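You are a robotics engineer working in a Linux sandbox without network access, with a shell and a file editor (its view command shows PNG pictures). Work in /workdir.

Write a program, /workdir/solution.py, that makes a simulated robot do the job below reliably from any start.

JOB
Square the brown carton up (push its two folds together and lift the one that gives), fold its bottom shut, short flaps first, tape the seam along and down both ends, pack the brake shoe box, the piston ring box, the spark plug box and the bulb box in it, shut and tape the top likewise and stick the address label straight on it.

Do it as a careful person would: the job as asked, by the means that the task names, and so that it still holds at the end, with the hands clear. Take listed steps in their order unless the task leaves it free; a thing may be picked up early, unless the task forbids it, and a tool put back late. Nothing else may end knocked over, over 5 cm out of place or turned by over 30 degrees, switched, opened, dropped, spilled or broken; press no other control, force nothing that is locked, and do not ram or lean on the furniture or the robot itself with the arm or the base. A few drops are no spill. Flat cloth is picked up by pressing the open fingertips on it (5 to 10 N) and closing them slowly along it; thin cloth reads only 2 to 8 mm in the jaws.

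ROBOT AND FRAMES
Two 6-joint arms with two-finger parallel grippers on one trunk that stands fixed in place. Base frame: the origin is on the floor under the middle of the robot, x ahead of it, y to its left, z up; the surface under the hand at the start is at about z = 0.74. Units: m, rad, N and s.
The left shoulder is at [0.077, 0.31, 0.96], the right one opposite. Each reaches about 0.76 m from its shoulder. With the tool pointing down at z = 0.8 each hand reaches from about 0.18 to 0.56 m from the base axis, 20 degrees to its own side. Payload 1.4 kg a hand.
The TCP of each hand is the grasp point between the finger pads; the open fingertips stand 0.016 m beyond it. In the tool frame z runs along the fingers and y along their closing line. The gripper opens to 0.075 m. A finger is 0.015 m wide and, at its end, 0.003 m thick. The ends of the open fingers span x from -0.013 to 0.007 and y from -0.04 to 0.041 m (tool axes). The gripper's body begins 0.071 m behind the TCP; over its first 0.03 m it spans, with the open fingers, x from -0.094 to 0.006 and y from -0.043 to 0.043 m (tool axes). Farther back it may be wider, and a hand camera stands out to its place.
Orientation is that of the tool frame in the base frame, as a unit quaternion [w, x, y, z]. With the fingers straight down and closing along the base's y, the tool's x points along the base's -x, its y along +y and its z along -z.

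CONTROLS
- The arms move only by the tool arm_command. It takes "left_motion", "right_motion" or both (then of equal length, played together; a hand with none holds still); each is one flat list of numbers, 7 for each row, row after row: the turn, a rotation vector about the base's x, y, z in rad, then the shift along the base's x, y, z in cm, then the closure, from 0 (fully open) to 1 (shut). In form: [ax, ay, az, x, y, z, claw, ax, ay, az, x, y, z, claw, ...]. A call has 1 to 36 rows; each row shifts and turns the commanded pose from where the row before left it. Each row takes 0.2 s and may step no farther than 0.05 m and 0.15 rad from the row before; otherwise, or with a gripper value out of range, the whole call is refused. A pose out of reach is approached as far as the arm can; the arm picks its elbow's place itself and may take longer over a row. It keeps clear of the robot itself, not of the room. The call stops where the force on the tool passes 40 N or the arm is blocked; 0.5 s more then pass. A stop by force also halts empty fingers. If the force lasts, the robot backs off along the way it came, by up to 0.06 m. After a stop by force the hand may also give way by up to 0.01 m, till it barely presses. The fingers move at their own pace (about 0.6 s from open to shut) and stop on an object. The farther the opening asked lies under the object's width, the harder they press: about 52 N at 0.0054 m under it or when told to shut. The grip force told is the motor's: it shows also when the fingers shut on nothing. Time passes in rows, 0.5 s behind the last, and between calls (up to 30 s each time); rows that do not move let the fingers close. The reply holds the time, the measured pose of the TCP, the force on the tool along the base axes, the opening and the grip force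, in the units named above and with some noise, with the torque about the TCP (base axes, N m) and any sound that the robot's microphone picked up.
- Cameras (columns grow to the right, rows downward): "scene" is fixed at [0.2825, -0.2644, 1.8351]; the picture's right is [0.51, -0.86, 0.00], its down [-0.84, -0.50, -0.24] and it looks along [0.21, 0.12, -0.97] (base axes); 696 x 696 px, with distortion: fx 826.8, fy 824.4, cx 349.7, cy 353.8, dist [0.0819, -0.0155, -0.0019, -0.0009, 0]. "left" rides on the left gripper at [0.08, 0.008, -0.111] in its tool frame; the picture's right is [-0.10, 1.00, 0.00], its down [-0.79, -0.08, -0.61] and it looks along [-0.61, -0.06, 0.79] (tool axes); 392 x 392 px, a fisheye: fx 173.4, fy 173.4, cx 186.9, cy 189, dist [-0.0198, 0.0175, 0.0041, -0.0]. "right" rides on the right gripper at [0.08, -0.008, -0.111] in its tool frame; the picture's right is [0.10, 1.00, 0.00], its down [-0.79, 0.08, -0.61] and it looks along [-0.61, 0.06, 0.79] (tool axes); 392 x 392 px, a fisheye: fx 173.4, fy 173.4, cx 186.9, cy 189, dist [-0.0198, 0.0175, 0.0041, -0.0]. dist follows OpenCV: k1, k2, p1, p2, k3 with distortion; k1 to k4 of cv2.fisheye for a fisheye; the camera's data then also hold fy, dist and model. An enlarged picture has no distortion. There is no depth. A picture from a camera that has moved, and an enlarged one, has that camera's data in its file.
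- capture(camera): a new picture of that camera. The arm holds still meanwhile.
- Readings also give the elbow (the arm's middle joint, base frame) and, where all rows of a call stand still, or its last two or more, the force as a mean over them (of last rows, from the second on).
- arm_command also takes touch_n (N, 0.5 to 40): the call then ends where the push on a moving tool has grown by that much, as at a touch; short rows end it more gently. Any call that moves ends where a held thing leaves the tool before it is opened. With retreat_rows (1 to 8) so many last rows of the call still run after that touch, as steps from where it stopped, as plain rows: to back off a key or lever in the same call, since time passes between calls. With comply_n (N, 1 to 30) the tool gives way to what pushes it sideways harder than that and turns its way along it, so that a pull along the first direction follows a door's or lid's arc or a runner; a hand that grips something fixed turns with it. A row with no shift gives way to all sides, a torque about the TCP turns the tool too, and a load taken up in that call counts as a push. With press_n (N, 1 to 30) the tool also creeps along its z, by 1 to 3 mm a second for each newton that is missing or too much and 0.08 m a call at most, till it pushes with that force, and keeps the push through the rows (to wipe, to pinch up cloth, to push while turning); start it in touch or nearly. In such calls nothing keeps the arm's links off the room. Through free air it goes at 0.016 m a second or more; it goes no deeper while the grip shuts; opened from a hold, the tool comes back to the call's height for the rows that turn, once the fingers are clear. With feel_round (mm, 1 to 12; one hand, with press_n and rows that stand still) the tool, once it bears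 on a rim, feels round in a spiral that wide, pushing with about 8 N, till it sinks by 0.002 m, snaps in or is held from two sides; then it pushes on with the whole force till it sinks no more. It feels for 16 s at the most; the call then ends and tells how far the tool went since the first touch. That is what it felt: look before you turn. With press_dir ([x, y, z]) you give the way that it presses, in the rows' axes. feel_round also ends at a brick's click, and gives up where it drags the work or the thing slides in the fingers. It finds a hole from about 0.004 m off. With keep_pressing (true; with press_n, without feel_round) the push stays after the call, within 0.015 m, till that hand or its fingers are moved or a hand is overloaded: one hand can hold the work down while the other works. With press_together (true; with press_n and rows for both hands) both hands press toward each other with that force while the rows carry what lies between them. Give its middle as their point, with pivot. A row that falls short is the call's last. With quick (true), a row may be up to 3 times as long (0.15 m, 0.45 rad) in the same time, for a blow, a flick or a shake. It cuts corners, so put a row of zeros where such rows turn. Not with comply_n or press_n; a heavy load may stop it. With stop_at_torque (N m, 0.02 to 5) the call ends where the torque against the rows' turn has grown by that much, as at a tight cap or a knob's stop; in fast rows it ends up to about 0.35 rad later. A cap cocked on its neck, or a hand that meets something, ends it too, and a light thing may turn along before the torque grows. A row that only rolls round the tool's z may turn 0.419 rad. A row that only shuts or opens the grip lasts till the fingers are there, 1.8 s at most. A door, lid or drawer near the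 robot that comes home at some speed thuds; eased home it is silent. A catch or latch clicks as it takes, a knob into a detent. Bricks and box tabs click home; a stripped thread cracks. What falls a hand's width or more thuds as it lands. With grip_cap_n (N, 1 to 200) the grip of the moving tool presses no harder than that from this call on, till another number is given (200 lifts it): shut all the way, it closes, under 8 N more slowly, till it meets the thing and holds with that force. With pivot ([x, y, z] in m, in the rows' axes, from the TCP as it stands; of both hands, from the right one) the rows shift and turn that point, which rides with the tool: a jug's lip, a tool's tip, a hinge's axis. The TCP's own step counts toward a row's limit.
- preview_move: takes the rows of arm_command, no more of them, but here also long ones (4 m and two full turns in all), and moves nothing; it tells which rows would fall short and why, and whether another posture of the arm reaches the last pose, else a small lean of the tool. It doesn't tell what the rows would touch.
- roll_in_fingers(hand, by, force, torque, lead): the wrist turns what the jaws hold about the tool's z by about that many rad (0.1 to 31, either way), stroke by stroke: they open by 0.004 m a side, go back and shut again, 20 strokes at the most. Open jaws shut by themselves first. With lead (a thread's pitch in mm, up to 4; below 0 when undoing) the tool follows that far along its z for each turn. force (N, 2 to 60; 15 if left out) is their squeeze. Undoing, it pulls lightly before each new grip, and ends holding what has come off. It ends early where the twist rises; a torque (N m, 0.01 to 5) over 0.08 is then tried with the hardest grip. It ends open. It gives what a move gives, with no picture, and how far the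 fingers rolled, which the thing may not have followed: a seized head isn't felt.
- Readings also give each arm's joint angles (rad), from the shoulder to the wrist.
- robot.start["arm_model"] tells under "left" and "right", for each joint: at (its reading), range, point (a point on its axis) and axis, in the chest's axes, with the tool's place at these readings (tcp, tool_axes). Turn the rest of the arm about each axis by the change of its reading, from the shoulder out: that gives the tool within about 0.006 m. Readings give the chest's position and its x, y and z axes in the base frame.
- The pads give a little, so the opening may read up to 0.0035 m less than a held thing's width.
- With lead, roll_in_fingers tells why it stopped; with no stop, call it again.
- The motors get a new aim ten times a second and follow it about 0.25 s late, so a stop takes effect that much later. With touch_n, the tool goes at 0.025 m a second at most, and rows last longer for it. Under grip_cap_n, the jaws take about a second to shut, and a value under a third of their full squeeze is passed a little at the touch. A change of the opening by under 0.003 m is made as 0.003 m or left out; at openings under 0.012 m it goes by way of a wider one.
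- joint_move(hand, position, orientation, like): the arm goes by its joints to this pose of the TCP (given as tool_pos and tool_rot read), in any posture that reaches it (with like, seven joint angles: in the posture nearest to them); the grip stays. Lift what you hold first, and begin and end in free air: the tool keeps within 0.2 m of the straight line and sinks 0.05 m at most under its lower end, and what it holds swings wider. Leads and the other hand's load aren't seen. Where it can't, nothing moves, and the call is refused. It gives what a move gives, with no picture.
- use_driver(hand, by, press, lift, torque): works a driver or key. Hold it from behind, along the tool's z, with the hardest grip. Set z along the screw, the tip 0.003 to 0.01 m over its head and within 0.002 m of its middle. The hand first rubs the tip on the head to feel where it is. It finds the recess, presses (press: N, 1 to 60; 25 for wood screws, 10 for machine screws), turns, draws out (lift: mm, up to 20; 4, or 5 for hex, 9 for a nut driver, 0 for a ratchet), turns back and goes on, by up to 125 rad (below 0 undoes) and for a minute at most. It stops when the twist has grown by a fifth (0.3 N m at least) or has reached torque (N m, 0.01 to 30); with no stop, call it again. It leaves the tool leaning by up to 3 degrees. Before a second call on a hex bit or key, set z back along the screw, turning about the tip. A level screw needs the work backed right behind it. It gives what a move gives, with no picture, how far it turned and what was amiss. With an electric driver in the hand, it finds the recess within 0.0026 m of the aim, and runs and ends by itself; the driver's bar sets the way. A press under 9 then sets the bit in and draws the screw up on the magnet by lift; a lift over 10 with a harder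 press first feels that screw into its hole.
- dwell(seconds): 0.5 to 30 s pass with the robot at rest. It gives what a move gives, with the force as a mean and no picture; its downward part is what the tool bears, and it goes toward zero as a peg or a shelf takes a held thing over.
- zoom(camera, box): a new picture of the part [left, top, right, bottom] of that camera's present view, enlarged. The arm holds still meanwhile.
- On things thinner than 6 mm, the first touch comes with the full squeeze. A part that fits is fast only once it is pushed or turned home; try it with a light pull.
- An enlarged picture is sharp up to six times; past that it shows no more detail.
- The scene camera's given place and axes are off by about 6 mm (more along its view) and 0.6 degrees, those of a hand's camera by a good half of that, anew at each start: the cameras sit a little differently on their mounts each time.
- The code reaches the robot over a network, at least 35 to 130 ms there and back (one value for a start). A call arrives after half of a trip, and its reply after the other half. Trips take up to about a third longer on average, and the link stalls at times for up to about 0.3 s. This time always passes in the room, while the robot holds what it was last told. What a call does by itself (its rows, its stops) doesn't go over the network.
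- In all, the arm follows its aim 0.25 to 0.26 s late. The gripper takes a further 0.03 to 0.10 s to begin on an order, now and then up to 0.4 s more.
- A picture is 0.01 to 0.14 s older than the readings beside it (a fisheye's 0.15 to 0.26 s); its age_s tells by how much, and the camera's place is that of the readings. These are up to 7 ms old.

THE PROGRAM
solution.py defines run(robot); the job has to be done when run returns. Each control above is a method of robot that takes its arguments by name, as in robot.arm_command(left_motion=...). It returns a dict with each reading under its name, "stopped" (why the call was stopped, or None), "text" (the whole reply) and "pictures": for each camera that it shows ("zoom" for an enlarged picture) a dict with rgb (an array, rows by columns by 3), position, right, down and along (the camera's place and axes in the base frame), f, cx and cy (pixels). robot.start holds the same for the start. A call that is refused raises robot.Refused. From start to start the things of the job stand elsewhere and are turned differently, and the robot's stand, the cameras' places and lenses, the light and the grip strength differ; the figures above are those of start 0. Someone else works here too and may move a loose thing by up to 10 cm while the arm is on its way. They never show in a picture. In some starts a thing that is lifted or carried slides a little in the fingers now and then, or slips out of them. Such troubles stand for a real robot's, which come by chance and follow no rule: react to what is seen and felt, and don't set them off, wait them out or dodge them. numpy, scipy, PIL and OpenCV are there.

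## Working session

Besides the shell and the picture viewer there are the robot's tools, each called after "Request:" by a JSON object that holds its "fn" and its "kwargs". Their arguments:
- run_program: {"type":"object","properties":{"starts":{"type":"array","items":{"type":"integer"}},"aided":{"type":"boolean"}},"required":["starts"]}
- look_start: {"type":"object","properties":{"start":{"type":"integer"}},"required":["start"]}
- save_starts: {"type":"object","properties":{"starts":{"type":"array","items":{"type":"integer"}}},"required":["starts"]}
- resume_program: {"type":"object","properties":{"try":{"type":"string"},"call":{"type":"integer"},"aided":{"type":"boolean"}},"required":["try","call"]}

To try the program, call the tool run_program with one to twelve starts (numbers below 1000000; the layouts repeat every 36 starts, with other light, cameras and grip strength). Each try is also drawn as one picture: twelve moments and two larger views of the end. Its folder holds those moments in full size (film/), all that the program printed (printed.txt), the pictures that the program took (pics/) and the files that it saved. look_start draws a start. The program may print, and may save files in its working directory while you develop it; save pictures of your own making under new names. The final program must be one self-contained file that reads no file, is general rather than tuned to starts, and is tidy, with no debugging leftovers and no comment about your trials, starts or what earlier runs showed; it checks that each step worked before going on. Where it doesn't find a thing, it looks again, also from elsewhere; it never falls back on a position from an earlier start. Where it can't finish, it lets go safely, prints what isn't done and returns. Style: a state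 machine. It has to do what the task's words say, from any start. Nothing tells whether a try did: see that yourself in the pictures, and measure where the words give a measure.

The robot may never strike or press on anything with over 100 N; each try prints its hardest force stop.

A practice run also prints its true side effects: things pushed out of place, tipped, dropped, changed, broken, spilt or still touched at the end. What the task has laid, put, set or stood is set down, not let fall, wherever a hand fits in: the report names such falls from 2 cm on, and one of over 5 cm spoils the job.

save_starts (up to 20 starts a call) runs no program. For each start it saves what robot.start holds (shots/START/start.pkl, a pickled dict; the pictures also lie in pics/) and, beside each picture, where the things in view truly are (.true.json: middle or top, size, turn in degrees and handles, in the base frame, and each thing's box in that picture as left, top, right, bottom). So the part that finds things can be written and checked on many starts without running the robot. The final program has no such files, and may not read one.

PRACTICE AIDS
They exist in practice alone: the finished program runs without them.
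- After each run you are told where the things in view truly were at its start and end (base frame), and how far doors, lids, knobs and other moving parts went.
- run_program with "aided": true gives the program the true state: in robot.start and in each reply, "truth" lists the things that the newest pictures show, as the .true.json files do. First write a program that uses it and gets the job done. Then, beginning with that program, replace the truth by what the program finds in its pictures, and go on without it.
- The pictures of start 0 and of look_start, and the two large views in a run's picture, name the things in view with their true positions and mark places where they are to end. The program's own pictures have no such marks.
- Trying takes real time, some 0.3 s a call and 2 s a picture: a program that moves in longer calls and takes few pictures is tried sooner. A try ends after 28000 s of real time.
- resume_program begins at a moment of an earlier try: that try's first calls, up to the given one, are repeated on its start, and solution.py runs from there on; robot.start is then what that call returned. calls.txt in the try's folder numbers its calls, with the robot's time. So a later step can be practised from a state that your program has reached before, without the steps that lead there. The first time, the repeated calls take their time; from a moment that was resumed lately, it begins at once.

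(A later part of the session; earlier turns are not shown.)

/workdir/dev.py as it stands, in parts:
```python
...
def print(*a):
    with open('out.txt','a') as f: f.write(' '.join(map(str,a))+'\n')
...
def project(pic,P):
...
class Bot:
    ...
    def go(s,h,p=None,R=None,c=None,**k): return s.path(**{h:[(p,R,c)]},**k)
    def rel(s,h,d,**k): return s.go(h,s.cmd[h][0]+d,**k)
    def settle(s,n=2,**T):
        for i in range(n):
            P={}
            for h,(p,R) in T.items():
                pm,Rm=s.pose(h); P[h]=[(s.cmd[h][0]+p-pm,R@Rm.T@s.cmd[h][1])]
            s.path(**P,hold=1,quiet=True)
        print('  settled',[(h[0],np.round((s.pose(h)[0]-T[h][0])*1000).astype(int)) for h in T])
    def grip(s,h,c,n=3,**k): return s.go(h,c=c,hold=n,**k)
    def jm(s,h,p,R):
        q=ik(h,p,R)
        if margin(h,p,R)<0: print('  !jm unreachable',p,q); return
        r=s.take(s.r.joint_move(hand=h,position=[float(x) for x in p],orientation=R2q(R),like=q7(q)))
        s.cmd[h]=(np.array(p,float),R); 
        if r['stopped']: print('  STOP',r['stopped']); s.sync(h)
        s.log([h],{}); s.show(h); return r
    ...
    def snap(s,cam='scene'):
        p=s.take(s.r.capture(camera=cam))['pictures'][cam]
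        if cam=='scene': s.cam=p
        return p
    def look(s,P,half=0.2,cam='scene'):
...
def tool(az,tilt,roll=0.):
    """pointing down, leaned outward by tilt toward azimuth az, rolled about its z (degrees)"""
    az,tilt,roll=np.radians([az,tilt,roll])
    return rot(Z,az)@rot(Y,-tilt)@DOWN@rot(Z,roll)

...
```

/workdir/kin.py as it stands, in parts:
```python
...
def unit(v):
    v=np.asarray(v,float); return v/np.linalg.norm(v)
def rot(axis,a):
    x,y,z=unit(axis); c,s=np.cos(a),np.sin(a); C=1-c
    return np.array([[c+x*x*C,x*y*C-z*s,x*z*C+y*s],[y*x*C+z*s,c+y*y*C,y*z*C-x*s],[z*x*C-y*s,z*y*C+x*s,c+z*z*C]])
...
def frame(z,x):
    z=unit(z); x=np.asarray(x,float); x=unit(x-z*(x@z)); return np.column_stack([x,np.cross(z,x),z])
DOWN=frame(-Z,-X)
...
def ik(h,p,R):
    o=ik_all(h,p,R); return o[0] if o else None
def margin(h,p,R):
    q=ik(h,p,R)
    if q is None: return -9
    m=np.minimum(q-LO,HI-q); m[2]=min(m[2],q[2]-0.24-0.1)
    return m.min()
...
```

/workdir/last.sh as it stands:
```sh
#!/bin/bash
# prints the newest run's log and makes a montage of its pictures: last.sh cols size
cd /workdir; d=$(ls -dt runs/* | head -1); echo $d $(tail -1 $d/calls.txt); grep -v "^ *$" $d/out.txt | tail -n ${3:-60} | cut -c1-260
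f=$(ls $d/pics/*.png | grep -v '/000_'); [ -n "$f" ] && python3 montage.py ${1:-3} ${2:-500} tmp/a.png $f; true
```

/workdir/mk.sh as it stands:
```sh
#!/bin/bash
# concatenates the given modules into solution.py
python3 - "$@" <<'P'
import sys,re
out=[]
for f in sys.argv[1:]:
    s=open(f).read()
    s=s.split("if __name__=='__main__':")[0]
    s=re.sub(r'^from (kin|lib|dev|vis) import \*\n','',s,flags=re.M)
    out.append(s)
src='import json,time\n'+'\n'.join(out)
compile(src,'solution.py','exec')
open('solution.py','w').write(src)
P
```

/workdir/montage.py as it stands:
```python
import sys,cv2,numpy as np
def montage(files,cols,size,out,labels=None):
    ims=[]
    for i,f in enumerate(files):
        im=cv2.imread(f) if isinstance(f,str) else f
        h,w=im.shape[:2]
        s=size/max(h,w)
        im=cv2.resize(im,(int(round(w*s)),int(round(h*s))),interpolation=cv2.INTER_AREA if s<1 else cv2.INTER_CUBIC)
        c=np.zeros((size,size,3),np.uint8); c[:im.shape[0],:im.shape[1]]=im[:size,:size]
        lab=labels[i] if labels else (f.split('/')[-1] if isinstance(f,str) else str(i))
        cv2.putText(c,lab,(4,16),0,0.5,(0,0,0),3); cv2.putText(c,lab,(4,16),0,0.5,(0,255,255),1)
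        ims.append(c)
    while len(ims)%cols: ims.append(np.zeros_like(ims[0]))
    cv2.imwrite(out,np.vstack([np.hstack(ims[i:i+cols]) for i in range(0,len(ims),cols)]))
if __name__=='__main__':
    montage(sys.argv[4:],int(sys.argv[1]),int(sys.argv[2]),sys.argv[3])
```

View /workdir/tmp/a.png

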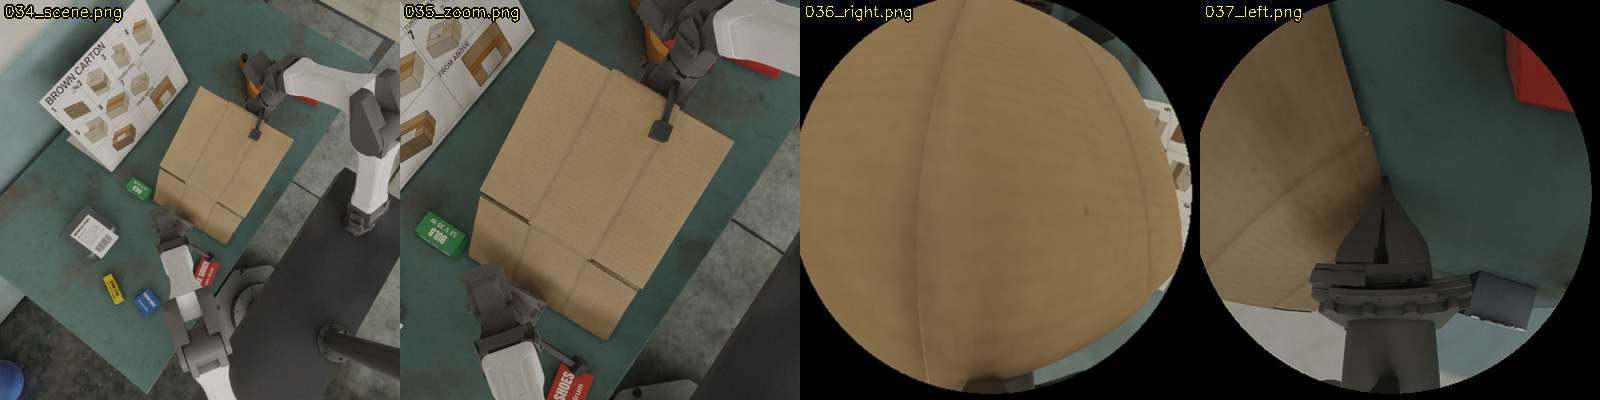

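```bash
cd /workdir; cat > rect.py <<'E'
import json,cv2,numpy as np
from dev import project
def load(f):
    c=json.load(open(f.replace('.png','.json'))); c={k:(np.array(v) if isinstance(v,list) else v) for k,v in c.items()}; c['bgr']=cv2.imread(f); return c
def rect(c,O,ex,ey,xr,yr,res=0.0005,grid=0.01):
    xs=np.arange(xr[0],xr[1],res); ys=np.arange(yr[1],yr[0],-res); Xg,Yg=np.meshgrid(xs,ys)
    P=np.array(O)+Xg.reshape(-1,1)*np.array(ex)+Yg.reshape(-1,1)*np.array(ey); uv=project(c,P).astype(np.float32)
    im=cv2.remap(c['bgr'],uv[:,0].reshape(Xg.shape),uv[:,1].reshape(Xg.shape),cv2.INTER_CUBIC)
    if grid:
        o=im.copy()
        for k in range(-100,100):
            x=int(round((k*grid-xr[0])/res)); y=int(round((yr[1]-k*grid)/res)); col=(255,255,255) if k%5 else (0,255,255)
            cv2.line(o,(x,0),(x,o.shape[0]),col,1); cv2.line(o,(0,y),(o.shape[1],y),col,1)
            if k%5==0: cv2.putText(im,'%d'%round(k*grid*1000),(x+2,12),0,0.45,(0,255,255),1); cv2.putText(im,'%d'%round(k*grid*1000),(2,y-2),0,0.45,(0,255,255),1)
        im=cv2.addWeighted(im,0.8,o,0.2,0)
    return im
E
python3 - <<'E'
from rect import *
c=load('runs/003_start7/pics/005_zoom.png')
a=np.radians(25); ex=[np.cos(a),np.sin(a),0]; ey=[-np.sin(a),np.cos(a),0]
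im=rect(c,[0.604,-0.549,0.795],ex,ey,(-0.17,0.17),(-0.09,0.09),0.00025)
cv2.imwrite('tmp/b.png',cv2.convertScaleAbs(im,alpha=1.4))
E
cat > exp.py <<'E'
from dev import *
@guard
def run(b):
    b.jm('right',[0.4,-0.5,0.9],tool(-30,20)); g=b.T['red tape gun']; print(g)
    G=np.array(g['centre']); a=np.radians(g['yaw']); ex=np.array([np.cos(a),np.sin(a),0]); ey=np.cross(Z,ex)
    N=G+0.13*ex-0.02*ey
    b.jm('right',N+[-0.0,0.04,0.1],tool(-35,25)); b.look(N,0.07,'right')
    b.jm('right',N+[0.0,0.09,0.06],tool(-60,15,-60)); b.look(N,0.07,'right')
    b.jm('right',N+[0.03,0.0,0.1],tool(-30,30,110)); b.look(N,0.07,'right')
E
./mk.sh kin.py dev.py exp.py
```

```text
(no output)
```

View /workdir/tmp/b.png

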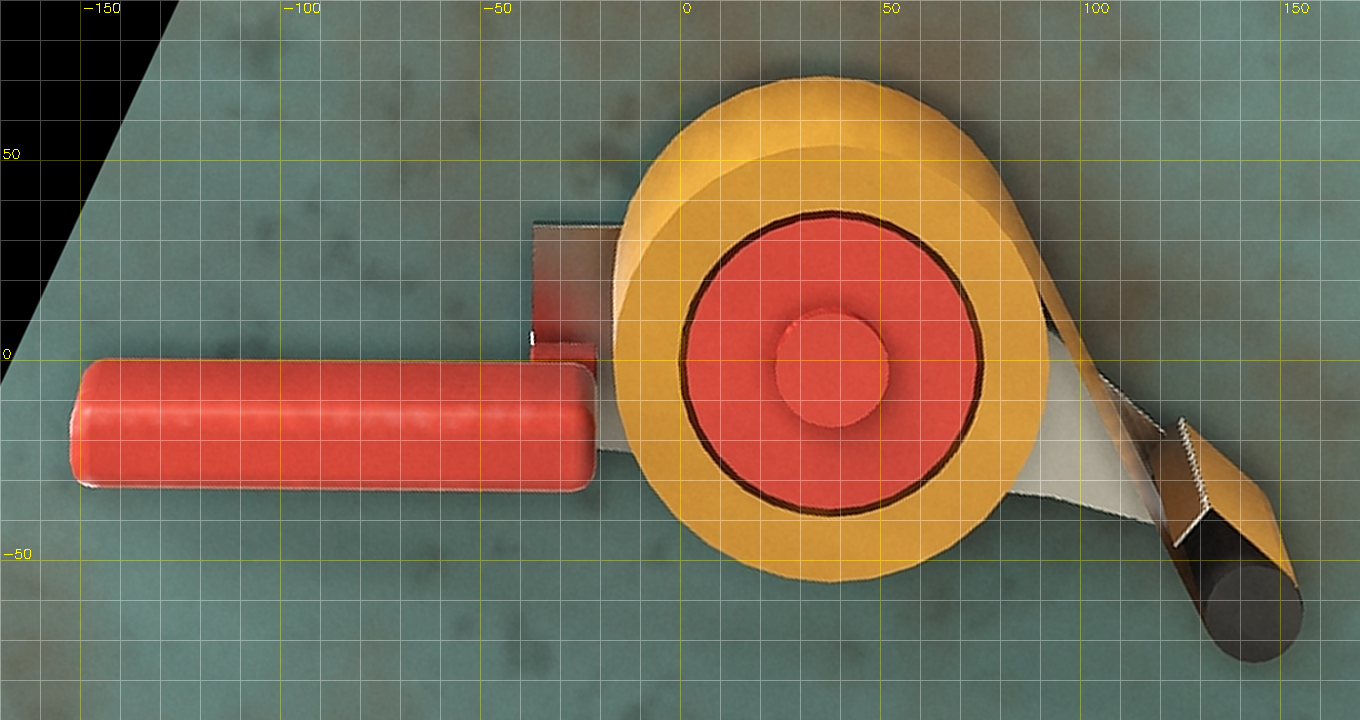

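Request:
{"fn": "run_program", "kwargs": {"starts": [34], "aided": true}}

```text
start 34: the program ran to its end; ended at 5 s after 7 calls; force stops 0; side effects: none; picture: runs/013_start34/film.png
truly, at the start (base frame, m): brown carton middle [0.35, -0.115, 0.742], turned -90.0 degrees; brake shoe box middle [0.277, 0.219, 0.758], turned -142.0 degrees; brown carton inside top [0.305, -0.115, 0.828], turned -90.0 degrees; piston ring box middle [0.553, 0.034, 0.75], turned 18.0 degrees; spark plug box middle [0.44, 0.207, 0.752], turned 94.0 degrees; bulb box middle [0.401, 0.093, 0.759], turned -59.0 degrees; address label middle [0.535, 0.2, 0.815], turned -90.0 degrees; brown carton left bottom flap middle [0.26, -0.08, 0.749], turned to 0.0 degrees (shut 90.0, open 0.0); brown carton front bottom flap middle [0.256, -0.115, 0.742], turned to 0.0 degrees (shut 90.0, open 0.0); brown carton left wall middle [0.35, -0.08, 0.749], turned to 2.0 degrees (shut 90.0, open 0.0); brown carton back bottom flap middle [0.256, -0.285, 0.752], turned to 0.0 degrees (shut 90.0, open 0.0); brown carton left top flap middle [0.44, -0.08, 0.749], turned to 0.0 degrees (shut 90.0, open 0.0); label feeder middle [0.561, 0.2, 0.777], turned -90.0 degrees; brown carton front top flap middle [0.444, -0.115, 0.742], turned to 0.0 degrees (shut 90.0, open 0.0); brown carton back wall middle [0.35, -0.285, 0.752], turned to 178.0 degrees (shut 90.0, open 0.0); brown carton back top flap middle [0.444, -0.285, 0.752], turned to 0.0 degrees (shut 90.0, open 0.0)
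truly, at the end (base frame, m): brown carton middle [0.35, -0.115, 0.742], turned -90.0 degrees; brake shoe box middle [0.277, 0.219, 0.758], turned -142.0 degrees; brown carton inside top [0.305, -0.115, 0.828], turned -90.0 degrees; piston ring box middle [0.553, 0.034, 0.75], turned 18.0 degrees; spark plug box middle [0.44, 0.207, 0.752], turned 94.0 degrees; bulb box middle [0.401, 0.093, 0.759], turned -59.0 degrees; address label middle [0.535, 0.2, 0.815], turned -90.0 degrees; red tape gun middle [0.384, -0.546, 0.769], turned 10.0 degrees; brown carton right top flap middle [0.44, -0.32, 0.745], turned to -0.0 degrees (shut 90.0, open 0.0); brown carton back top flap middle [0.444, -0.285, 0.752], turned to 0.0 degrees (shut 90.0, open 0.0); brown carton left wall middle [0.35, -0.08, 0.749], turned to 2.0 degrees (shut 90.0, open 0.0); brown carton right wall middle [0.35, -0.32, 0.745], turned to 2.0 degrees (shut 90.0, open 0.0); brown carton left bottom flap middle [0.26, -0.08, 0.749], turned to 0.0 degrees (shut 90.0, open 0.0); brown carton left top flap middle [0.44, -0.08, 0.749], turned to 0.0 degrees (shut 90.0, open 0.0); label feeder middle [0.561, 0.2, 0.777], turned -90.0 degrees; brown carton back wall middle [0.35, -0.285, 0.752], turned to 178.0 degrees (shut 90.0, open 0.0)
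truly, parts that move: brown carton left bottom flap turns from 90 (shut) to 0 (open) degrees: 0 at the start, 0 to 0 on the way, 0 at the end; brown carton front bottom flap turns from 90 (shut) to 0 (open) degrees: 0 at the start, 0 to 0 on the way, 0 at the end; brown carton left wall turns from 90 (shut) to 0 (open) degrees: 2 at the start, 2 to 2 on the way, 2 at the end; brown carton back bottom flap turns from 90 (shut) to 0 (open) degrees: 0 at the start, 0 to 0 on the way, 0 at the end; brown carton left top flap turns from 90 (shut) to 0 (open) degrees: 0 at the start, 0 to 0 on the way, 0 at the end; brown carton front top flap turns from 90 (shut) to 0 (open) degrees: 0 at the start, 0 to 0 on the way, 0 at the end; brown carton back wall turns from 90 (shut) to 0 (open) degrees: 178 at the start, 178 to 178 on the way, 178 at the end; brown carton back top flap turns from 90 (shut) to 0 (open) degrees: 0 at the start, 0 to 0 on the way, 0 at the end
```

```bash
cd /workdir; ./last.sh 3 600
```

```text
runs/013_start34 7 5.2 s zoom
1.6 | r [ 0.398 -0.501  0.91 ] e[-2 -1 10] r[ 0  0 -2] F[2 0 2] w74.9
{'name': 'red tape gun', 'centre': [0.384, -0.546, 0.769], 'size': [0.307, 0.125, 0.058], 'yaw': 10.0, 'tilt': 0, 'foot_top_z': [0.74, 0.798], 'handles': [[0.295, -0.579, 0.769]]}
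2.6 | r [ 0.51  -0.498  0.869] e[-5  5  0] r[1 1 2] F[-5  2 -1] w74.9
3.6 | r [ 0.523 -0.441  0.827] e[ 7 12 -2] r[ 2 -3 -3] F[-7  4 -1] w74.9
5.2 | r [ 0.539 -0.542  0.853] e[ -7   2 -16] r[-2  4  4] F[ 5 -3 -1] w74.9
```

View /workdir/tmp/a.png

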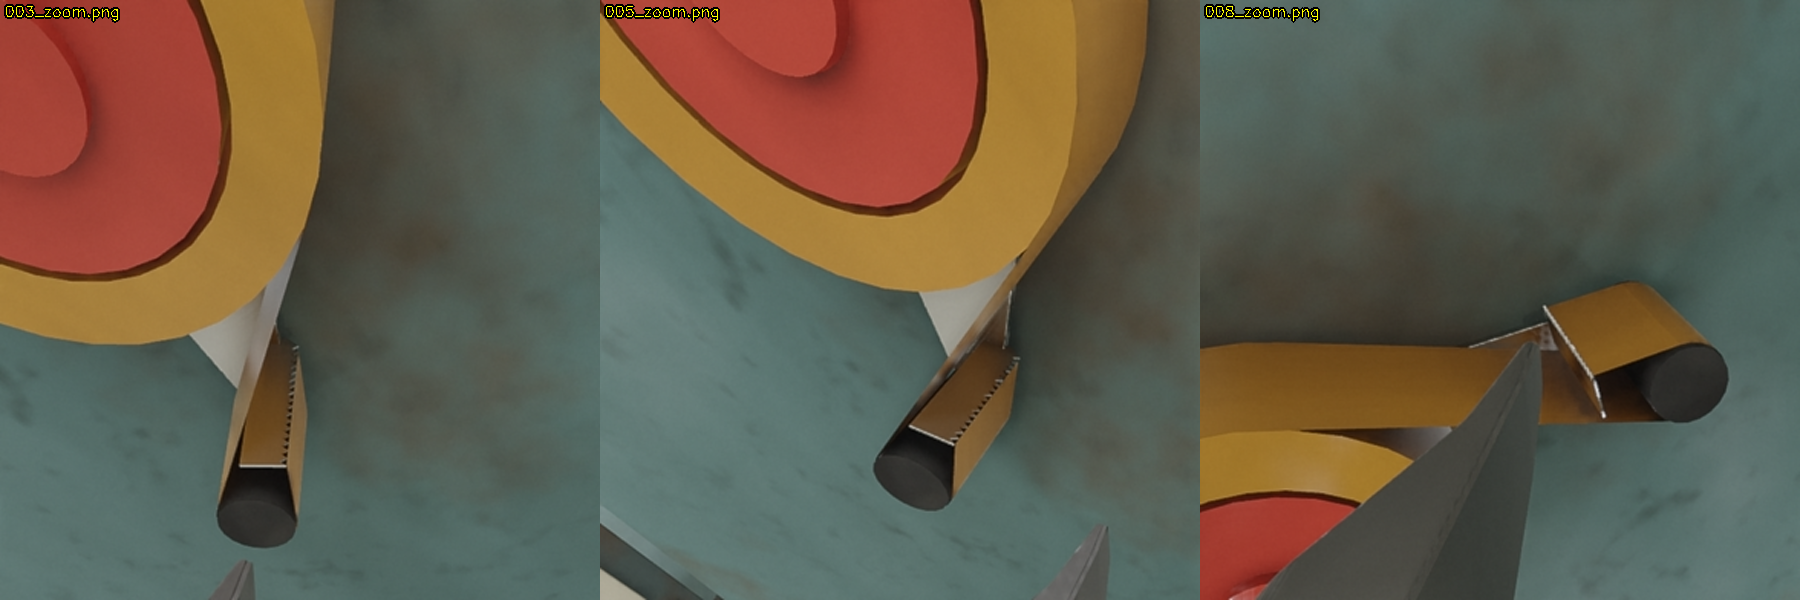

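```bash
cd /workdir; cat >> dev.py <<'E'
GRASP=np.array([-0.062,-0.0175,-0.004]); ROLLER=np.array([0.142,-0.052,0.0])
def gun_frame(g):
    a=np.radians(g['yaw']); return np.array(g['centre']),rot(Z,a)
def gun_tool(P,pull,lean=0.):
    """tool pose that has the roller's centre at P; lean>0 tips the gun toward the pull"""
    pull=unit(pull); ax=np.cross(pull,Z); r=rot(-ax,np.radians(lean)); xp=r@pull; zp=r@Z
    G=np.column_stack([-0.669*xp-0.743*zp,-0.743*xp+0.669*zp,-ax])
    return np.asarray(P)+G@(GRASP-ROLLER),G@frame(-Z,-X)
def pick_gun(b):
    b.jm('right',[0.4,-0.5,0.9],tool(-30,20)); G,RG=gun_frame(b.T['red tape gun']); p=G+RG@GRASP; R=RG@DOWN
    b.go('right',p+0.05*Z,R,0,hold=1,quiet=True); b.settle(right=(p+0.05*Z,R))
    b.rel('right',-0.05*Z,v=0.015,hold=1,quiet=True); b.settle(1,right=(p,R)); b.grip('right',1)
E
cat > exp.py <<'E'
from dev import *
@guard
def run(b):
    b.jm('left',[0.25,0.45,0.95],tool(30,10))
    pick_gun(b); b.snap('right')
    b.go('right',[0.42,-0.55,0.86],v=0.012,hold=2); print(b.T['red tape gun']); b.snap('right')
    b.go('right',[0.48,-0.4,1.0],tool(0,45,0),v=0.02); print(b.T['red tape gun'])
    p,R=gun_tool([0.45,-0.38,0.83],Y); print(p,ik('right',p,R))
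    b.go('right',p,R,v=0.02,hold=2); print(b.T['red tape gun']); b.snap('right'); b.look([0.45,-0.3,0.85],0.25)
    b.jm('left',[0.42,0.0,0.9],tool(-60,60,60)); b.look([0.45,-0.36,0.85],0.2,'left')
E
./mk.sh kin.py dev.py exp.py
```

```text
(no output)
```

Request:
{"fn": "run_program", "kwargs": {"starts": [20], "aided": true}}

```text
start 20: the program ran to its end; ended at 25 s after 17 calls; force stops 0; side effects: spares gun is still touched; picture: runs/014_start20/film.png
truly, at the start (base frame, m): brown carton middle [0.45, -0.165, 0.742], turned -90.0 degrees; brake shoe box middle [0.313, 0.063, 0.758], turned -77.0 degrees; brown carton inside top [0.405, -0.165, 0.828], turned -90.0 degrees; piston ring box middle [0.407, 0.212, 0.75], turned 168.0 degrees; spark plug box middle [0.509, 0.239, 0.752], turned 155.0 degrees; bulb box middle [0.638, -0.043, 0.759], turned 2.0 degrees; address label middle [0.635, 0.15, 0.815], turned -90.0 degrees; brown carton front bottom flap middle [0.356, -0.165, 0.742], turned to 0.0 degrees (shut 90.0, open 0.0); brown carton left bottom flap middle [0.36, -0.13, 0.749], turned to 0.0 degrees (shut 90.0, open 0.0); brown carton left wall middle [0.45, -0.13, 0.749], turned to 2.0 degrees (shut 90.0, open 0.0); brown carton back bottom flap middle [0.356, -0.335, 0.752], turned to 0.0 degrees (shut 90.0, open 0.0); brown carton back wall middle [0.45, -0.335, 0.752], turned to 178.0 degrees (shut 90.0, open 0.0); brown carton left top flap middle [0.54, -0.13, 0.749], turned to 0.0 degrees (shut 90.0, open 0.0); brown carton front top flap middle [0.544, -0.165, 0.742], turned to 0.0 degrees (shut 90.0, open 0.0); brown carton back top flap middle [0.544, -0.335, 0.752], turned to 0.0 degrees (shut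 90.0, open 0.0); label feeder middle [0.661, 0.15, 0.777], turned -90.0 degrees
truly, at the end (base frame, m): brake shoe box middle [0.313, 0.063, 0.758], turned -77.0 degrees; brown carton inside top [0.405, -0.165, 0.828], turned -90.0 degrees; piston ring box middle [0.407, 0.212, 0.75], turned 168.0 degrees; spark plug box middle [0.509, 0.239, 0.752], turned 155.0 degrees; bulb box middle [0.638, -0.043, 0.759], turned 2.0 degrees; address label middle [0.635, 0.15, 0.815], turned -90.0 degrees; red tape gun middle [0.447, -0.353, 0.964], turned -88.0 degrees; brown carton left wall middle [0.45, -0.13, 0.749], turned to 2.0 degrees (shut 90.0, open 0.0); brown carton left bottom flap middle [0.36, -0.13, 0.749], turned to 0.0 degrees (shut 90.0, open 0.0); brown carton back wall middle [0.45, -0.335, 0.752], turned to 178.0 degrees (shut 90.0, open 0.0); brown carton left top flap middle [0.54, -0.13, 0.749], turned to 0.0 degrees (shut 90.0, open 0.0); brown carton front bottom flap middle [0.356, -0.165, 0.742], turned to 0.0 degrees (shut 90.0, open 0.0); brown carton back bottom flap middle [0.356, -0.335, 0.752], turned to 0.0 degrees (shut 90.0, open 0.0); brown carton back top flap middle [0.544, -0.335, 0.752], turned to 0.0 degrees (shut 90.0, open 0.0); brown carton front top flap middle [0.544, -0.165, 0.742], turned to 0.0 degrees (shut 90.0, open 0.0); label feeder middle [0.661, 0.15, 0.777], turned -90.0 degrees
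truly, parts that move: brown carton front bottom flap turns from 90 (shut) to 0 (open) degrees: 0 at the start, 0 to 0 on the way, 0 at the end; brown carton left bottom flap turns from 90 (shut) to 0 (open) degrees: 0 at the start, 0 to 0 on the way, 0 at the end; brown carton left wall turns from 90 (shut) to 0 (open) degrees: 2 at the start, 2 to 2 on the way, 2 at the end; brown carton back bottom flap turns from 90 (shut) to 0 (open) degrees: 0 at the start, 0 to 0 on the way, 0 at the end; brown carton back wall turns from 90 (shut) to 0 (open) degrees: 178 at the start, 178 to 178 on the way, 178 at the end; brown carton left top flap turns from 90 (shut) to 0 (open) degrees: 0 at the start, 0 to 0 on the way, 0 at the end; brown carton front top flap turns from 90 (shut) to 0 (open) degrees: 0 at the start, 0 to 0 on the way, 0 at the end; brown carton back top flap turns from 90 (shut) to 0 (open) degrees: 0 at the start, 0 to 0 on the way, 0 at the end
```

```bash
cd /workdir; ./last.sh 5 380
```

```text
runs/014_start20 17 24.7 s zoom
1.6 | l [0.247 0.45  0.95 ] e[-3  0  1] r[0 2 2] F[2 2 2] w75.0
3.0 | r [ 0.396 -0.501  0.909] e[-4 -1  9] r[ 0  0 -2] F[ 1 -1  2] w75.0
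  settled [('r', array([-1,  2, -3]))]
  settled [('r', array([ 0, -2,  2]))]
11.8 | r [ 0.427 -0.626  0.766] e[ 7  0 16] r[ 0 -2  0] F[ 4 -2  5] w22.0
15.3 | r [ 0.414 -0.551  0.836] e[ -6  -1 -24] r[1 2 1] F[ 8 -4 -5] w21.7
{'name': 'red tape gun', 'centre': [0.47, -0.525, 0.835], 'size': [0.307, 0.125, 0.058], 'yaw': 13.0, 'tilt': 4, 'foot_top_z': [0.796, 0.874], 'handles': [[0.383, -0.562, 0.84]]}
18.2 | r [ 0.458 -0.401  0.968] e[-21  -1 -31] r[0 9 0] F[ 4 -2 -1] w21.7
{'name': 'red tape gun', 'centre': [0.502, -0.385, 1.015], 'size': [0.307, 0.125, 0.058], 'yaw': 3.0, 'tilt': 37, 'foot_top_z': [0.897, 1.132], 'handles': [[0.427, -0.406, 0.959]]}
[ 0.454  -0.2692  1.0047] [ 0.0062  0.2576  2.8576 -1.5444  1.577   2.4086]
  !unreachable right 6 of 23 [ 0.4577 -0.2878  1.004 ] [-0.1936  0.1089  2.7849 -1.2478  1.2549  2.0669]
  STOP  ['right hand out of reach, approached as far as the arm can: row 19 (row 19: joint 6 at its end (1 is at the shoulder); short by 0.0']
22.7 | r [ 0.456 -0.289  0.971] e[0 0 0] r[0 0 0] F[-1 -1 -1] w21.7
{'name': 'red tape gun', 'centre': [0.448, -0.352, 0.963], 'size': [0.307, 0.125, 0.058], 'yaw': -88.0, 'tilt': 81, 'foot_top_z': [0.831, 1.096], 'handles': [[0.441, -0.262, 0.993]]}
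24.6 | l [0.418 0.003 0.9  ] e[-2  3  0] r[0 3 2] F[ 1 -1  2] w75.0
```

View /workdir/tmp/a.png

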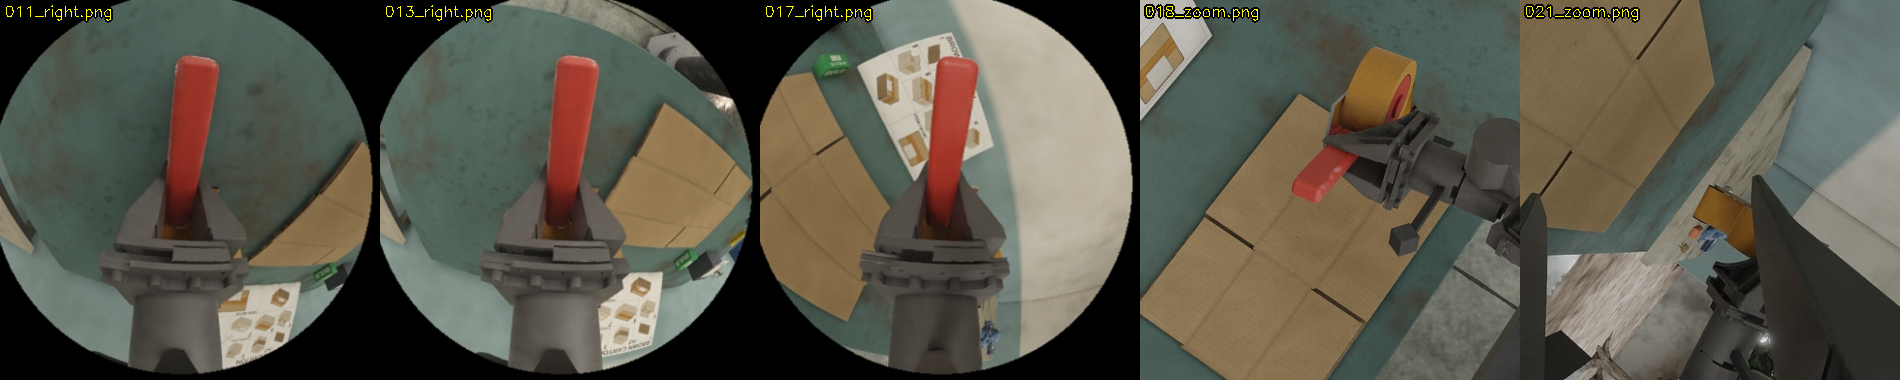

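```bash
cd /workdir; python3 - <<'E'
s=open('dev.py').read()
a=s.index('GRASP=')
s=s[:a]+'''GRASP=np.array([-0.056,-0.0175,-0.002]); ROLLER=np.array([0.142,-0.052,0.0]); BETA=45
def gun_frame(g):
    a=np.radians(g['yaw']); return np.array(g['centre']),rot(Z,a)
def gun_tool(P,pull,lean=0.,beta=None):
    """tool pose that has the roller's centre at P; lean>0 tips the gun toward the pull"""
    pull=unit(pull); ax=np.cross(pull,Z); r=rot(-ax,np.radians(lean)); xp=r@pull; zp=r@Z; c,s=np.cos(np.radians(48)),np.sin(np.radians(48))
    G=np.column_stack([-c*xp-s*zp,-s*xp+c*zp,-ax])
    return np.asarray(P)+G@(GRASP-ROLLER),G@tool(0,BETA if beta is None else beta)
def pick_gun(b):
    b.jm('right',[0.4,-0.5,0.9],tool(-30,20)); G,RG=gun_frame(b.T['red tape gun']); p=G+RG@GRASP; R=RG@tool(0,BETA)
    b.go('right',p+0.05*Z,R,0,hold=1,quiet=True); b.settle(right=(p+0.05*Z,R))
    b.rel('right',-0.05*Z,v=0.015,hold=1,quiet=True); b.settle(1,right=(p,R)); b.grip('right',1)
def azv(a): return np.array([np.cos(np.radians(a)),np.sin(np.radians(a)),0])
'''
open('dev.py','w').write(s)
E
cat > s1.py <<'E'
import builtins
from dev import *
print=builtins.print
for beta in (20,35,45):
  G,RG=np.array([0,0,0.769]),None
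  pm=[]
  for gx,gy,ya in [(0.384,-0.696,10),(0.534,-0.696,10),(0.384,-0.546,10),(0.604,-0.549,25),(0.534,-0.546,-10),(0.33,-0.6,30),(0.33,-0.6,-15),(0.55,-0.75,30)]:
    RG=rot(Z,np.radians(ya)); pm.append(round(margin('right',np.array([gx,gy,0.769])+RG@GRASP,RG@tool(0,beta)),2))
  print('beta',beta,'pick',pm)
  for az in (90,110,135,160,180):
    row=[]
    for c in [(0.42,-0.05),(0.42,-0.15),(0.42,-0.25),(0.5,-0.15),(0.5,-0.25)]:
        ok=[]
        for lean in range(-90,61,10):
            m=9
            for top in (0.925,0.845):
                for s,dz in [(-0.135,-0.05),(-0.135,0.05),(0,0.012),(0.135,0.03),(0.135,-0.05)]:
                    m=min(m,margin('right',*gun_tool(np.array([*c,top+dz])+s*azv(az),azv(az),lean,beta)))
            if m>0.08: ok.append(lean)
        row.append('%d..%d'%(ok[0],ok[-1]) if ok else '-')
    print('  az',az,row)
E
python3 s1.py
```

```text
beta 20 pick [np.float64(0.66), -9, np.float64(1.09), -9, np.float64(1.01), np.float64(0.52), np.float64(1.02), -9]
  az 90 ['-', '-', '-', '-', '-']
  az 110 ['-', '-', '-', '-', '-']
  az 135 ['-', '-', '-', '-', '-']
  az 160 ['-', '-', '-20..-10', '-', '-10..-10']
  az 180 ['-', '-10..0', '-', '0..10', '-']
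beta 35 pick [np.float64(0.83), -9, np.float64(0.98), np.float64(0.35), np.float64(1.29), np.float64(0.4), np.float64(0.8), -9]
  az 90 ['-', '-', '-', '-', '-']
  az 110 ['-', '-', '-', '-', '-']
  az 135 ['-', '-', '-', '-', '-']
  az 160 ['-', '-', '-20..-10', '-', '-10..-10']
  az 180 ['-', '-10..0', '-', '0..0', '-']
beta 45 pick [np.float64(0.78), np.float64(0.37), np.float64(0.83), np.float64(0.63), np.float64(1.1), np.float64(0.29), np.float64(0.68), -9]
  az 90 ['-', '-', '-', '-', '-']
  az 110 ['-', '-', '-', '-', '-']
  az 135 ['-', '-', '-', '-', '-']
  az 160 ['-', '-', '-20..-10', '-', '-10..0']
  az 180 ['-', '-10..0', '-', '0..0', '-']
```

```bash
cd /workdir; cat > s1.py <<'E'
import builtins
from dev import *
print=builtins.print
for h,c in (('right',(0.45,-0.15)),('left',(0.42,-0.05))):
 for beta in (-30,0,45):
  for az in (90,135,180,225,270) if h=='right' else (45,90,135,270):
    print(h,beta,az,end=' ')
    for top,s,dz in [(0.845,-0.135,-0.05),(0.925,0,0.012),(0.925,0.135,-0.05)]:
        q=ik(h,*gun_tool(np.array([*c,top+dz])+s*azv(az),azv(az),0,beta)); print(None if q is None else np.round(np.degrees(q-[0,0,0,0,np.pi/2,0])).astype(int),end=' ')
    print()
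E
python3 s1.py
```

```text
right -30 90 [   9   59  144 -136  -12  139] [ 33  23 140 -94  11 129] [ 49  47 115 -97  26 123] 
right -30 135 [  -2   67  111 -135  -59  176] [  16   23  144 -109  -45  158] [  43   35  154 -122  -21  143] 
right -30 180 None [  5  50  96 178 -63 -98] [   7   48  134  148  -64 -103] 
right -30 225 None [   6   76   36 -177  -27  -58] [ -8  59  87 147 -15 -52] 
right -30 270 None None None 
right 0 90 [  22   32  160 -101   22  138] [ 45   5 135 -50  45 138] [ 58  33 112 -56  58 138] 
right 0 135 [ -1  35 143 -88 -46 138] [ 22 -15 152 -48 -23 138] [ 56  -2 163 -71  11 138] 
right 0 180 [ -2  80  40 150 -88 -42] [ -3  32  98 141 -87 -42] [ -5  17 139 114 -85 -42] 
right 0 225 None None [-18  51  80 139 -27 -42] 
right 0 270 None None None 
right 45 90 [  36    6  128   17   53 -176] [  52   28   64   82   58 -149] None 
right 45 135 [ 14  -2 144 -20   3 130] [ 44 -21 123  25  27 147] [ 74  -9 125  28  49 174] 
right 45 180 [  1  16 118   3 -45  91] [  1 -21 121  38 -44  91] [  2 -58 147  48 -44  92] 
right 45 225 [  3  56  50  87 -57  23] [-11  37  53 122 -52   1] [-30  25  88 114 -39 -21] 
right 45 270 None None None 
left -30 45 [  60   62  114 -113   33 -149] [  40   31  124  -88   15 -140] [  21   47  114  -93   -2 -133] 
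left -30 90 [  62   95   40 -119   67  153] [  53   44  111 -121   64  173] [  38   42  140 -130   53 -166] 
left -30 135 None None [ 63  59  91 153  46  70] 
left -30 270 None None None 
left 0 45 [  54   38  136  -84    9 -138] [  31   10  128  -49  -14 -138] [  12   29  119  -58  -33 -138] 
left 0 90 [  64   50  106  -65   64 -138] [  54    8  131  -49   54 -138] [  35    2  159  -71   35 -138] 
left 0 135 None None [ 73  42  97 131  62  42] 
left 0 270 None None None 
left 45 45 [  39   15  122   -8  -33 -152] [  19   17   83   41  -47 -170] [  4  40  61  56 -55 170] 
left 45 90 [  56   20  116  -13   19 -116] [  41  -11  117   16    6 -124] [  13  -25  140    8  -17 -139] 
left 45 135 [ 61  47  67  40  54 -69] [ 67  16  82  65  57 -59] [ 80  -5 117  69  58 -37] 
left 45 270 None None None 
```

```bash
cd /workdir; cat >> dev.py <<'E'
def gstate(b):
    g=b.T['red tape gun']; print('   gun',g['centre'],g['yaw'],g['tilt'],g['foot_top_z'],g['handles'],{k:v for k,v in g.items() if k not in ('name','centre','yaw','tilt','foot_top_z','handles','size')},[n for n in b.seen if 'tape' in n])
E
cat > exp.py <<'E'
from dev import *
@guard
def run(b):
    R=tool(-30,30); b.grip('left',1,0,quiet=True)
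    b.jm('left',[0.45,-0.07,0.85],R); b.go('left',[0.45,-0.07,0.742],hold=1)
    pick_gun(b)
    b.go('right',[0.42,-0.55,0.88],v=0.012,hold=2); gstate(b)
    p,R=gun_tool([0.56,-0.32,0.84],-X)
    b.go('right',p,R,v=0.02,hold=2); gstate(b); b.settle(right=(p,R)); gstate(b)
    for i in range(5):
        b.rel('right',-0.02*Z,v=0.01,hold=1); gstate(b)
    b.look([0.5,-0.3,0.78],0.15); b.snap('left')
    for i in range(5):
        b.rel('right',-0.025*X,v=0.008,hold=1); gstate(b)
    b.look([0.5,-0.3,0.78],0.15); b.snap('left')
E
./mk.sh kin.py dev.py exp.py
```

```text
(no output)
```

Request:
{"fn": "run_program", "kwargs": {"starts": [20], "aided": true}}

```text
start 20: the program ran to its end; ended at 39 s after 28 calls; force stops 0; side effects: spares carton left is still touched; spares gun is still touched; picture: runs/015_start20/film.png
truly, at the start (base frame, m): brown carton middle [0.45, -0.165, 0.742], turned -90.0 degrees; brake shoe box middle [0.313, 0.063, 0.758], turned -77.0 degrees; brown carton inside top [0.405, -0.165, 0.828], turned -90.0 degrees; piston ring box middle [0.407, 0.212, 0.75], turned 168.0 degrees; spark plug box middle [0.509, 0.239, 0.752], turned 155.0 degrees; bulb box middle [0.638, -0.043, 0.759], turned 2.0 degrees; address label middle [0.635, 0.15, 0.815], turned -90.0 degrees; brown carton front bottom flap middle [0.356, -0.165, 0.742], turned to 0.0 degrees (shut 90.0, open 0.0); brown carton left bottom flap middle [0.36, -0.13, 0.749], turned to 0.0 degrees (shut 90.0, open 0.0); brown carton left wall middle [0.45, -0.13, 0.749], turned to 2.0 degrees (shut 90.0, open 0.0); brown carton back bottom flap middle [0.356, -0.335, 0.752], turned to 0.0 degrees (shut 90.0, open 0.0); brown carton back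 wall middle [0.45, -0.335, 0.752], turned to 178.0 degrees (shut 90.0, open 0.0); brown carton left top flap middle [0.54, -0.13, 0.749], turned to 0.0 degrees (shut 90.0, open 0.0); brown carton front top flap middle [0.544, -0.165, 0.742], turned to 0.0 degrees (shut 90.0, open 0.0); brown carton back top flap middle [0.544, -0.335, 0.752], turned to 0.0 degrees (shut 90.0, open 0.0); label feeder middle [0.661, 0.15, 0.777], turned -90.0 degrees
truly, at the end (base frame, m): brown carton middle [0.453, -0.168, 0.742], turned -91.0 degrees; brake shoe box middle [0.313, 0.063, 0.758], turned -77.0 degrees; brown carton inside top [0.409, -0.167, 0.828], turned -91.0 degrees; piston ring box middle [0.407, 0.212, 0.75], turned 168.0 degrees; spark plug box middle [0.509, 0.239, 0.752], turned 155.0 degrees; bulb box middle [0.638, -0.043, 0.759], turned 2.0 degrees; address label middle [0.635, 0.15, 0.815], turned -90.0 degrees; brown carton left wall middle [0.454, -0.133, 0.749], turned to 2.0 degrees (shut 90.0, open 0.0); red tape gun middle [0.376, -0.305, 0.896], turned 5.0 degrees; brown carton left bottom flap middle [0.364, -0.131, 0.749], turned to 0.0 degrees (shut 90.0, open 0.0); brown carton left top flap middle [0.544, -0.135, 0.749], turned to 0.0 degrees (shut 90.0, open 0.0); brown carton front bottom flap middle [0.36, -0.166, 0.742], turned to 0.0 degrees (shut 90.0, open 0.0); brown carton front top flap middle [0.547, -0.17, 0.742], turned to 0.0 degrees (shut 90.0, open 0.0); brown carton back bottom flap middle [0.356, -0.336, 0.752], turned to 0.0 degrees (shut 90.0, open 0.0); brown carton back wall middle [0.45, -0.338, 0.752], turned to 178.0 degrees (shut 90.0, open 0.0); brown carton back top flap middle [0.544, -0.34, 0.751], turned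 to 0.4 degrees (shut 90.0, open 0.0)
truly, parts that move: brown carton front bottom flap turns from 90 (shut) to 0 (open) degrees: 0 at the start, 0 to 0 on the way, 0 at the end; brown carton left bottom flap turns from 90 (shut) to 0 (open) degrees: 0 at the start, 0 to 0 on the way, 0 at the end; brown carton left wall turns from 90 (shut) to 0 (open) degrees: 2 at the start, 2 to 2 on the way, 2 at the end; brown carton back bottom flap turns from 90 (shut) to 0 (open) degrees: 0 at the start, 0 to 0 on the way, 0 at the end; brown carton back wall turns from 90 (shut) to 0 (open) degrees: 178 at the start, 178 to 178 on the way, 178 at the end; brown carton left top flap turns from 90 (shut) to 0 (open) degrees: 0 at the start, 0 to 0 on the way, 0 at the end; brown carton front top flap turns from 90 (shut) to 0 (open) degrees: 0 at the start, 0 to 0 on the way, 0 at the end; brown carton back top flap turns from 90 (shut) to 0 (open) degrees: 0 at the start, 0 to 0.4 on the way, 0.4 at the end
```

```bash
cd /workdir; ./last.sh 4 450
```

```text
runs/015_start20 28 38.6 s capture
2.3 | l [ 0.426 -0.058  0.837] e[-24  12 -13] r[2 6 1] F[-6  5 -2] w0.0
4.1 | l [ 0.45  -0.078  0.764] e[ 0 -8 21] r[-2  0  0] F[-1  0  4] w0.0
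5.4 | r [ 0.397 -0.501  0.909] e[-3 -1  9] r[ 0  0 -2] F[ 1 -1  2] w75.0
  settled [('r', array([1, 0, 0]))]
  settled [('r', array([ 2, -3,  2]))]
14.2 | r [ 0.434 -0.624  0.77 ] e[ 6 -4 14] r[ 0 -1  0] F[ 0 -1  4] w21.7
17.6 | r [ 0.408 -0.551  0.855] e[-12  -1 -25] r[ 1  4 -1] F[ 3 -4 -5] w21.7
   gun [0.457, -0.529, 0.851] 10.0 5 [0.807, 0.894] [[0.368, -0.562, 0.859]] {} ['red tape gun']
21.9 | r [ 0.448 -0.327  0.978] e[ -5  -9 -33] r[-3  7 -1] F[ 3 -4 -4] w21.7
   gun [0.491, -0.33, 0.938] -5.0 85 [0.777, 1.099] [[0.419, -0.327, 1.001]] {} ['red tape gun']
  settled [('r', array([2, 1, 1]))]
   gun [0.502, -0.318, 0.978] 0.0 88 [0.825, 1.131] [[0.423, -0.318, 1.031]] {} ['red tape gun']
25.3 | r [ 0.452 -0.316  1.001] e[ -2  -7 -22] r[-3  7 -2] F[ 1 -1 -2] w21.7
   gun [0.499, -0.316, 0.968] 0.0 89 [0.815, 1.121] [[0.42, -0.317, 1.022]] {} ['red tape gun']
26.5 | r [ 0.45  -0.315  0.986] e[ -4  -7 -17] r[-4  6 -2] F[-1 -1 -2] w21.7
   gun [0.498, -0.315, 0.954] 0.0 88 [0.802, 1.107] [[0.418, -0.316, 1.007]] {} ['red tape gun']
27.7 | r [ 0.45  -0.315  0.966] e[ -3  -7 -17] r[-3  6 -2] F[ 1 -1 -2] w21.7
   gun [0.498, -0.315, 0.934] 0.0 88 [0.781, 1.086] [[0.419, -0.316, 0.986]] {} ['red tape gun']
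28.9 | r [ 0.45  -0.315  0.946] e[ -3  -7 -17] r[-3  6 -2] F[ 1 -1 -2] w21.7
   gun [0.498, -0.315, 0.914] 0.0 88 [0.761, 1.066] [[0.419, -0.316, 0.966]] {} ['red tape gun']
30.1 | r [ 0.451 -0.315  0.929] e[ -3  -7 -14] r[-3  5 -2] F[ 0 -1 -1] w21.7
   gun [0.5, -0.314, 0.898] 1.0 88 [0.747, 1.049] [[0.42, -0.316, 0.95]] {} ['red tape gun']
32.0 | r [ 0.432 -0.311  0.924] e[  3  -2 -19] r[-2  3 -1] F[ 4 -2 -3] w21.7
   gun [0.482, -0.305, 0.895] 4.0 90 [0.748, 1.043] [[0.4, -0.311, 0.943]] {} ['red tape gun']
33.6 | r [ 0.407 -0.312  0.925] e[  4  -3 -18] r[-2  2  0] F[ 3 -2 -4] w21.7
   gun [0.457, -0.306, 0.896] 4.0 89 [0.748, 1.043] [[0.374, -0.312, 0.943]] {} ['red tape gun']
35.2 | r [ 0.382 -0.312  0.926] e[  3  -4 -17] r[-3  3  0] F[ 3 -2 -4] w21.7
   gun [0.431, -0.307, 0.896] 4.0 89 [0.748, 1.044] [[0.349, -0.313, 0.944]] {} ['red tape gun']
36.8 | r [ 0.356 -0.312  0.926] e[  2  -4 -17] r[-3  2  0] F[ 4 -2 -4] w21.7
   gun [0.404, -0.307, 0.896] 4.0 89 [0.748, 1.044] [[0.322, -0.313, 0.943]] {} ['red tape gun']
38.4 | r [ 0.329 -0.311  0.928] e[  0  -3 -16] r[-2  3  0] F[ 2 -2 -5] w21.7
   gun [0.377, -0.305, 0.896] 5.0 89 [0.748, 1.044] [[0.295, -0.313, 0.944]] {} ['red tape gun']
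```

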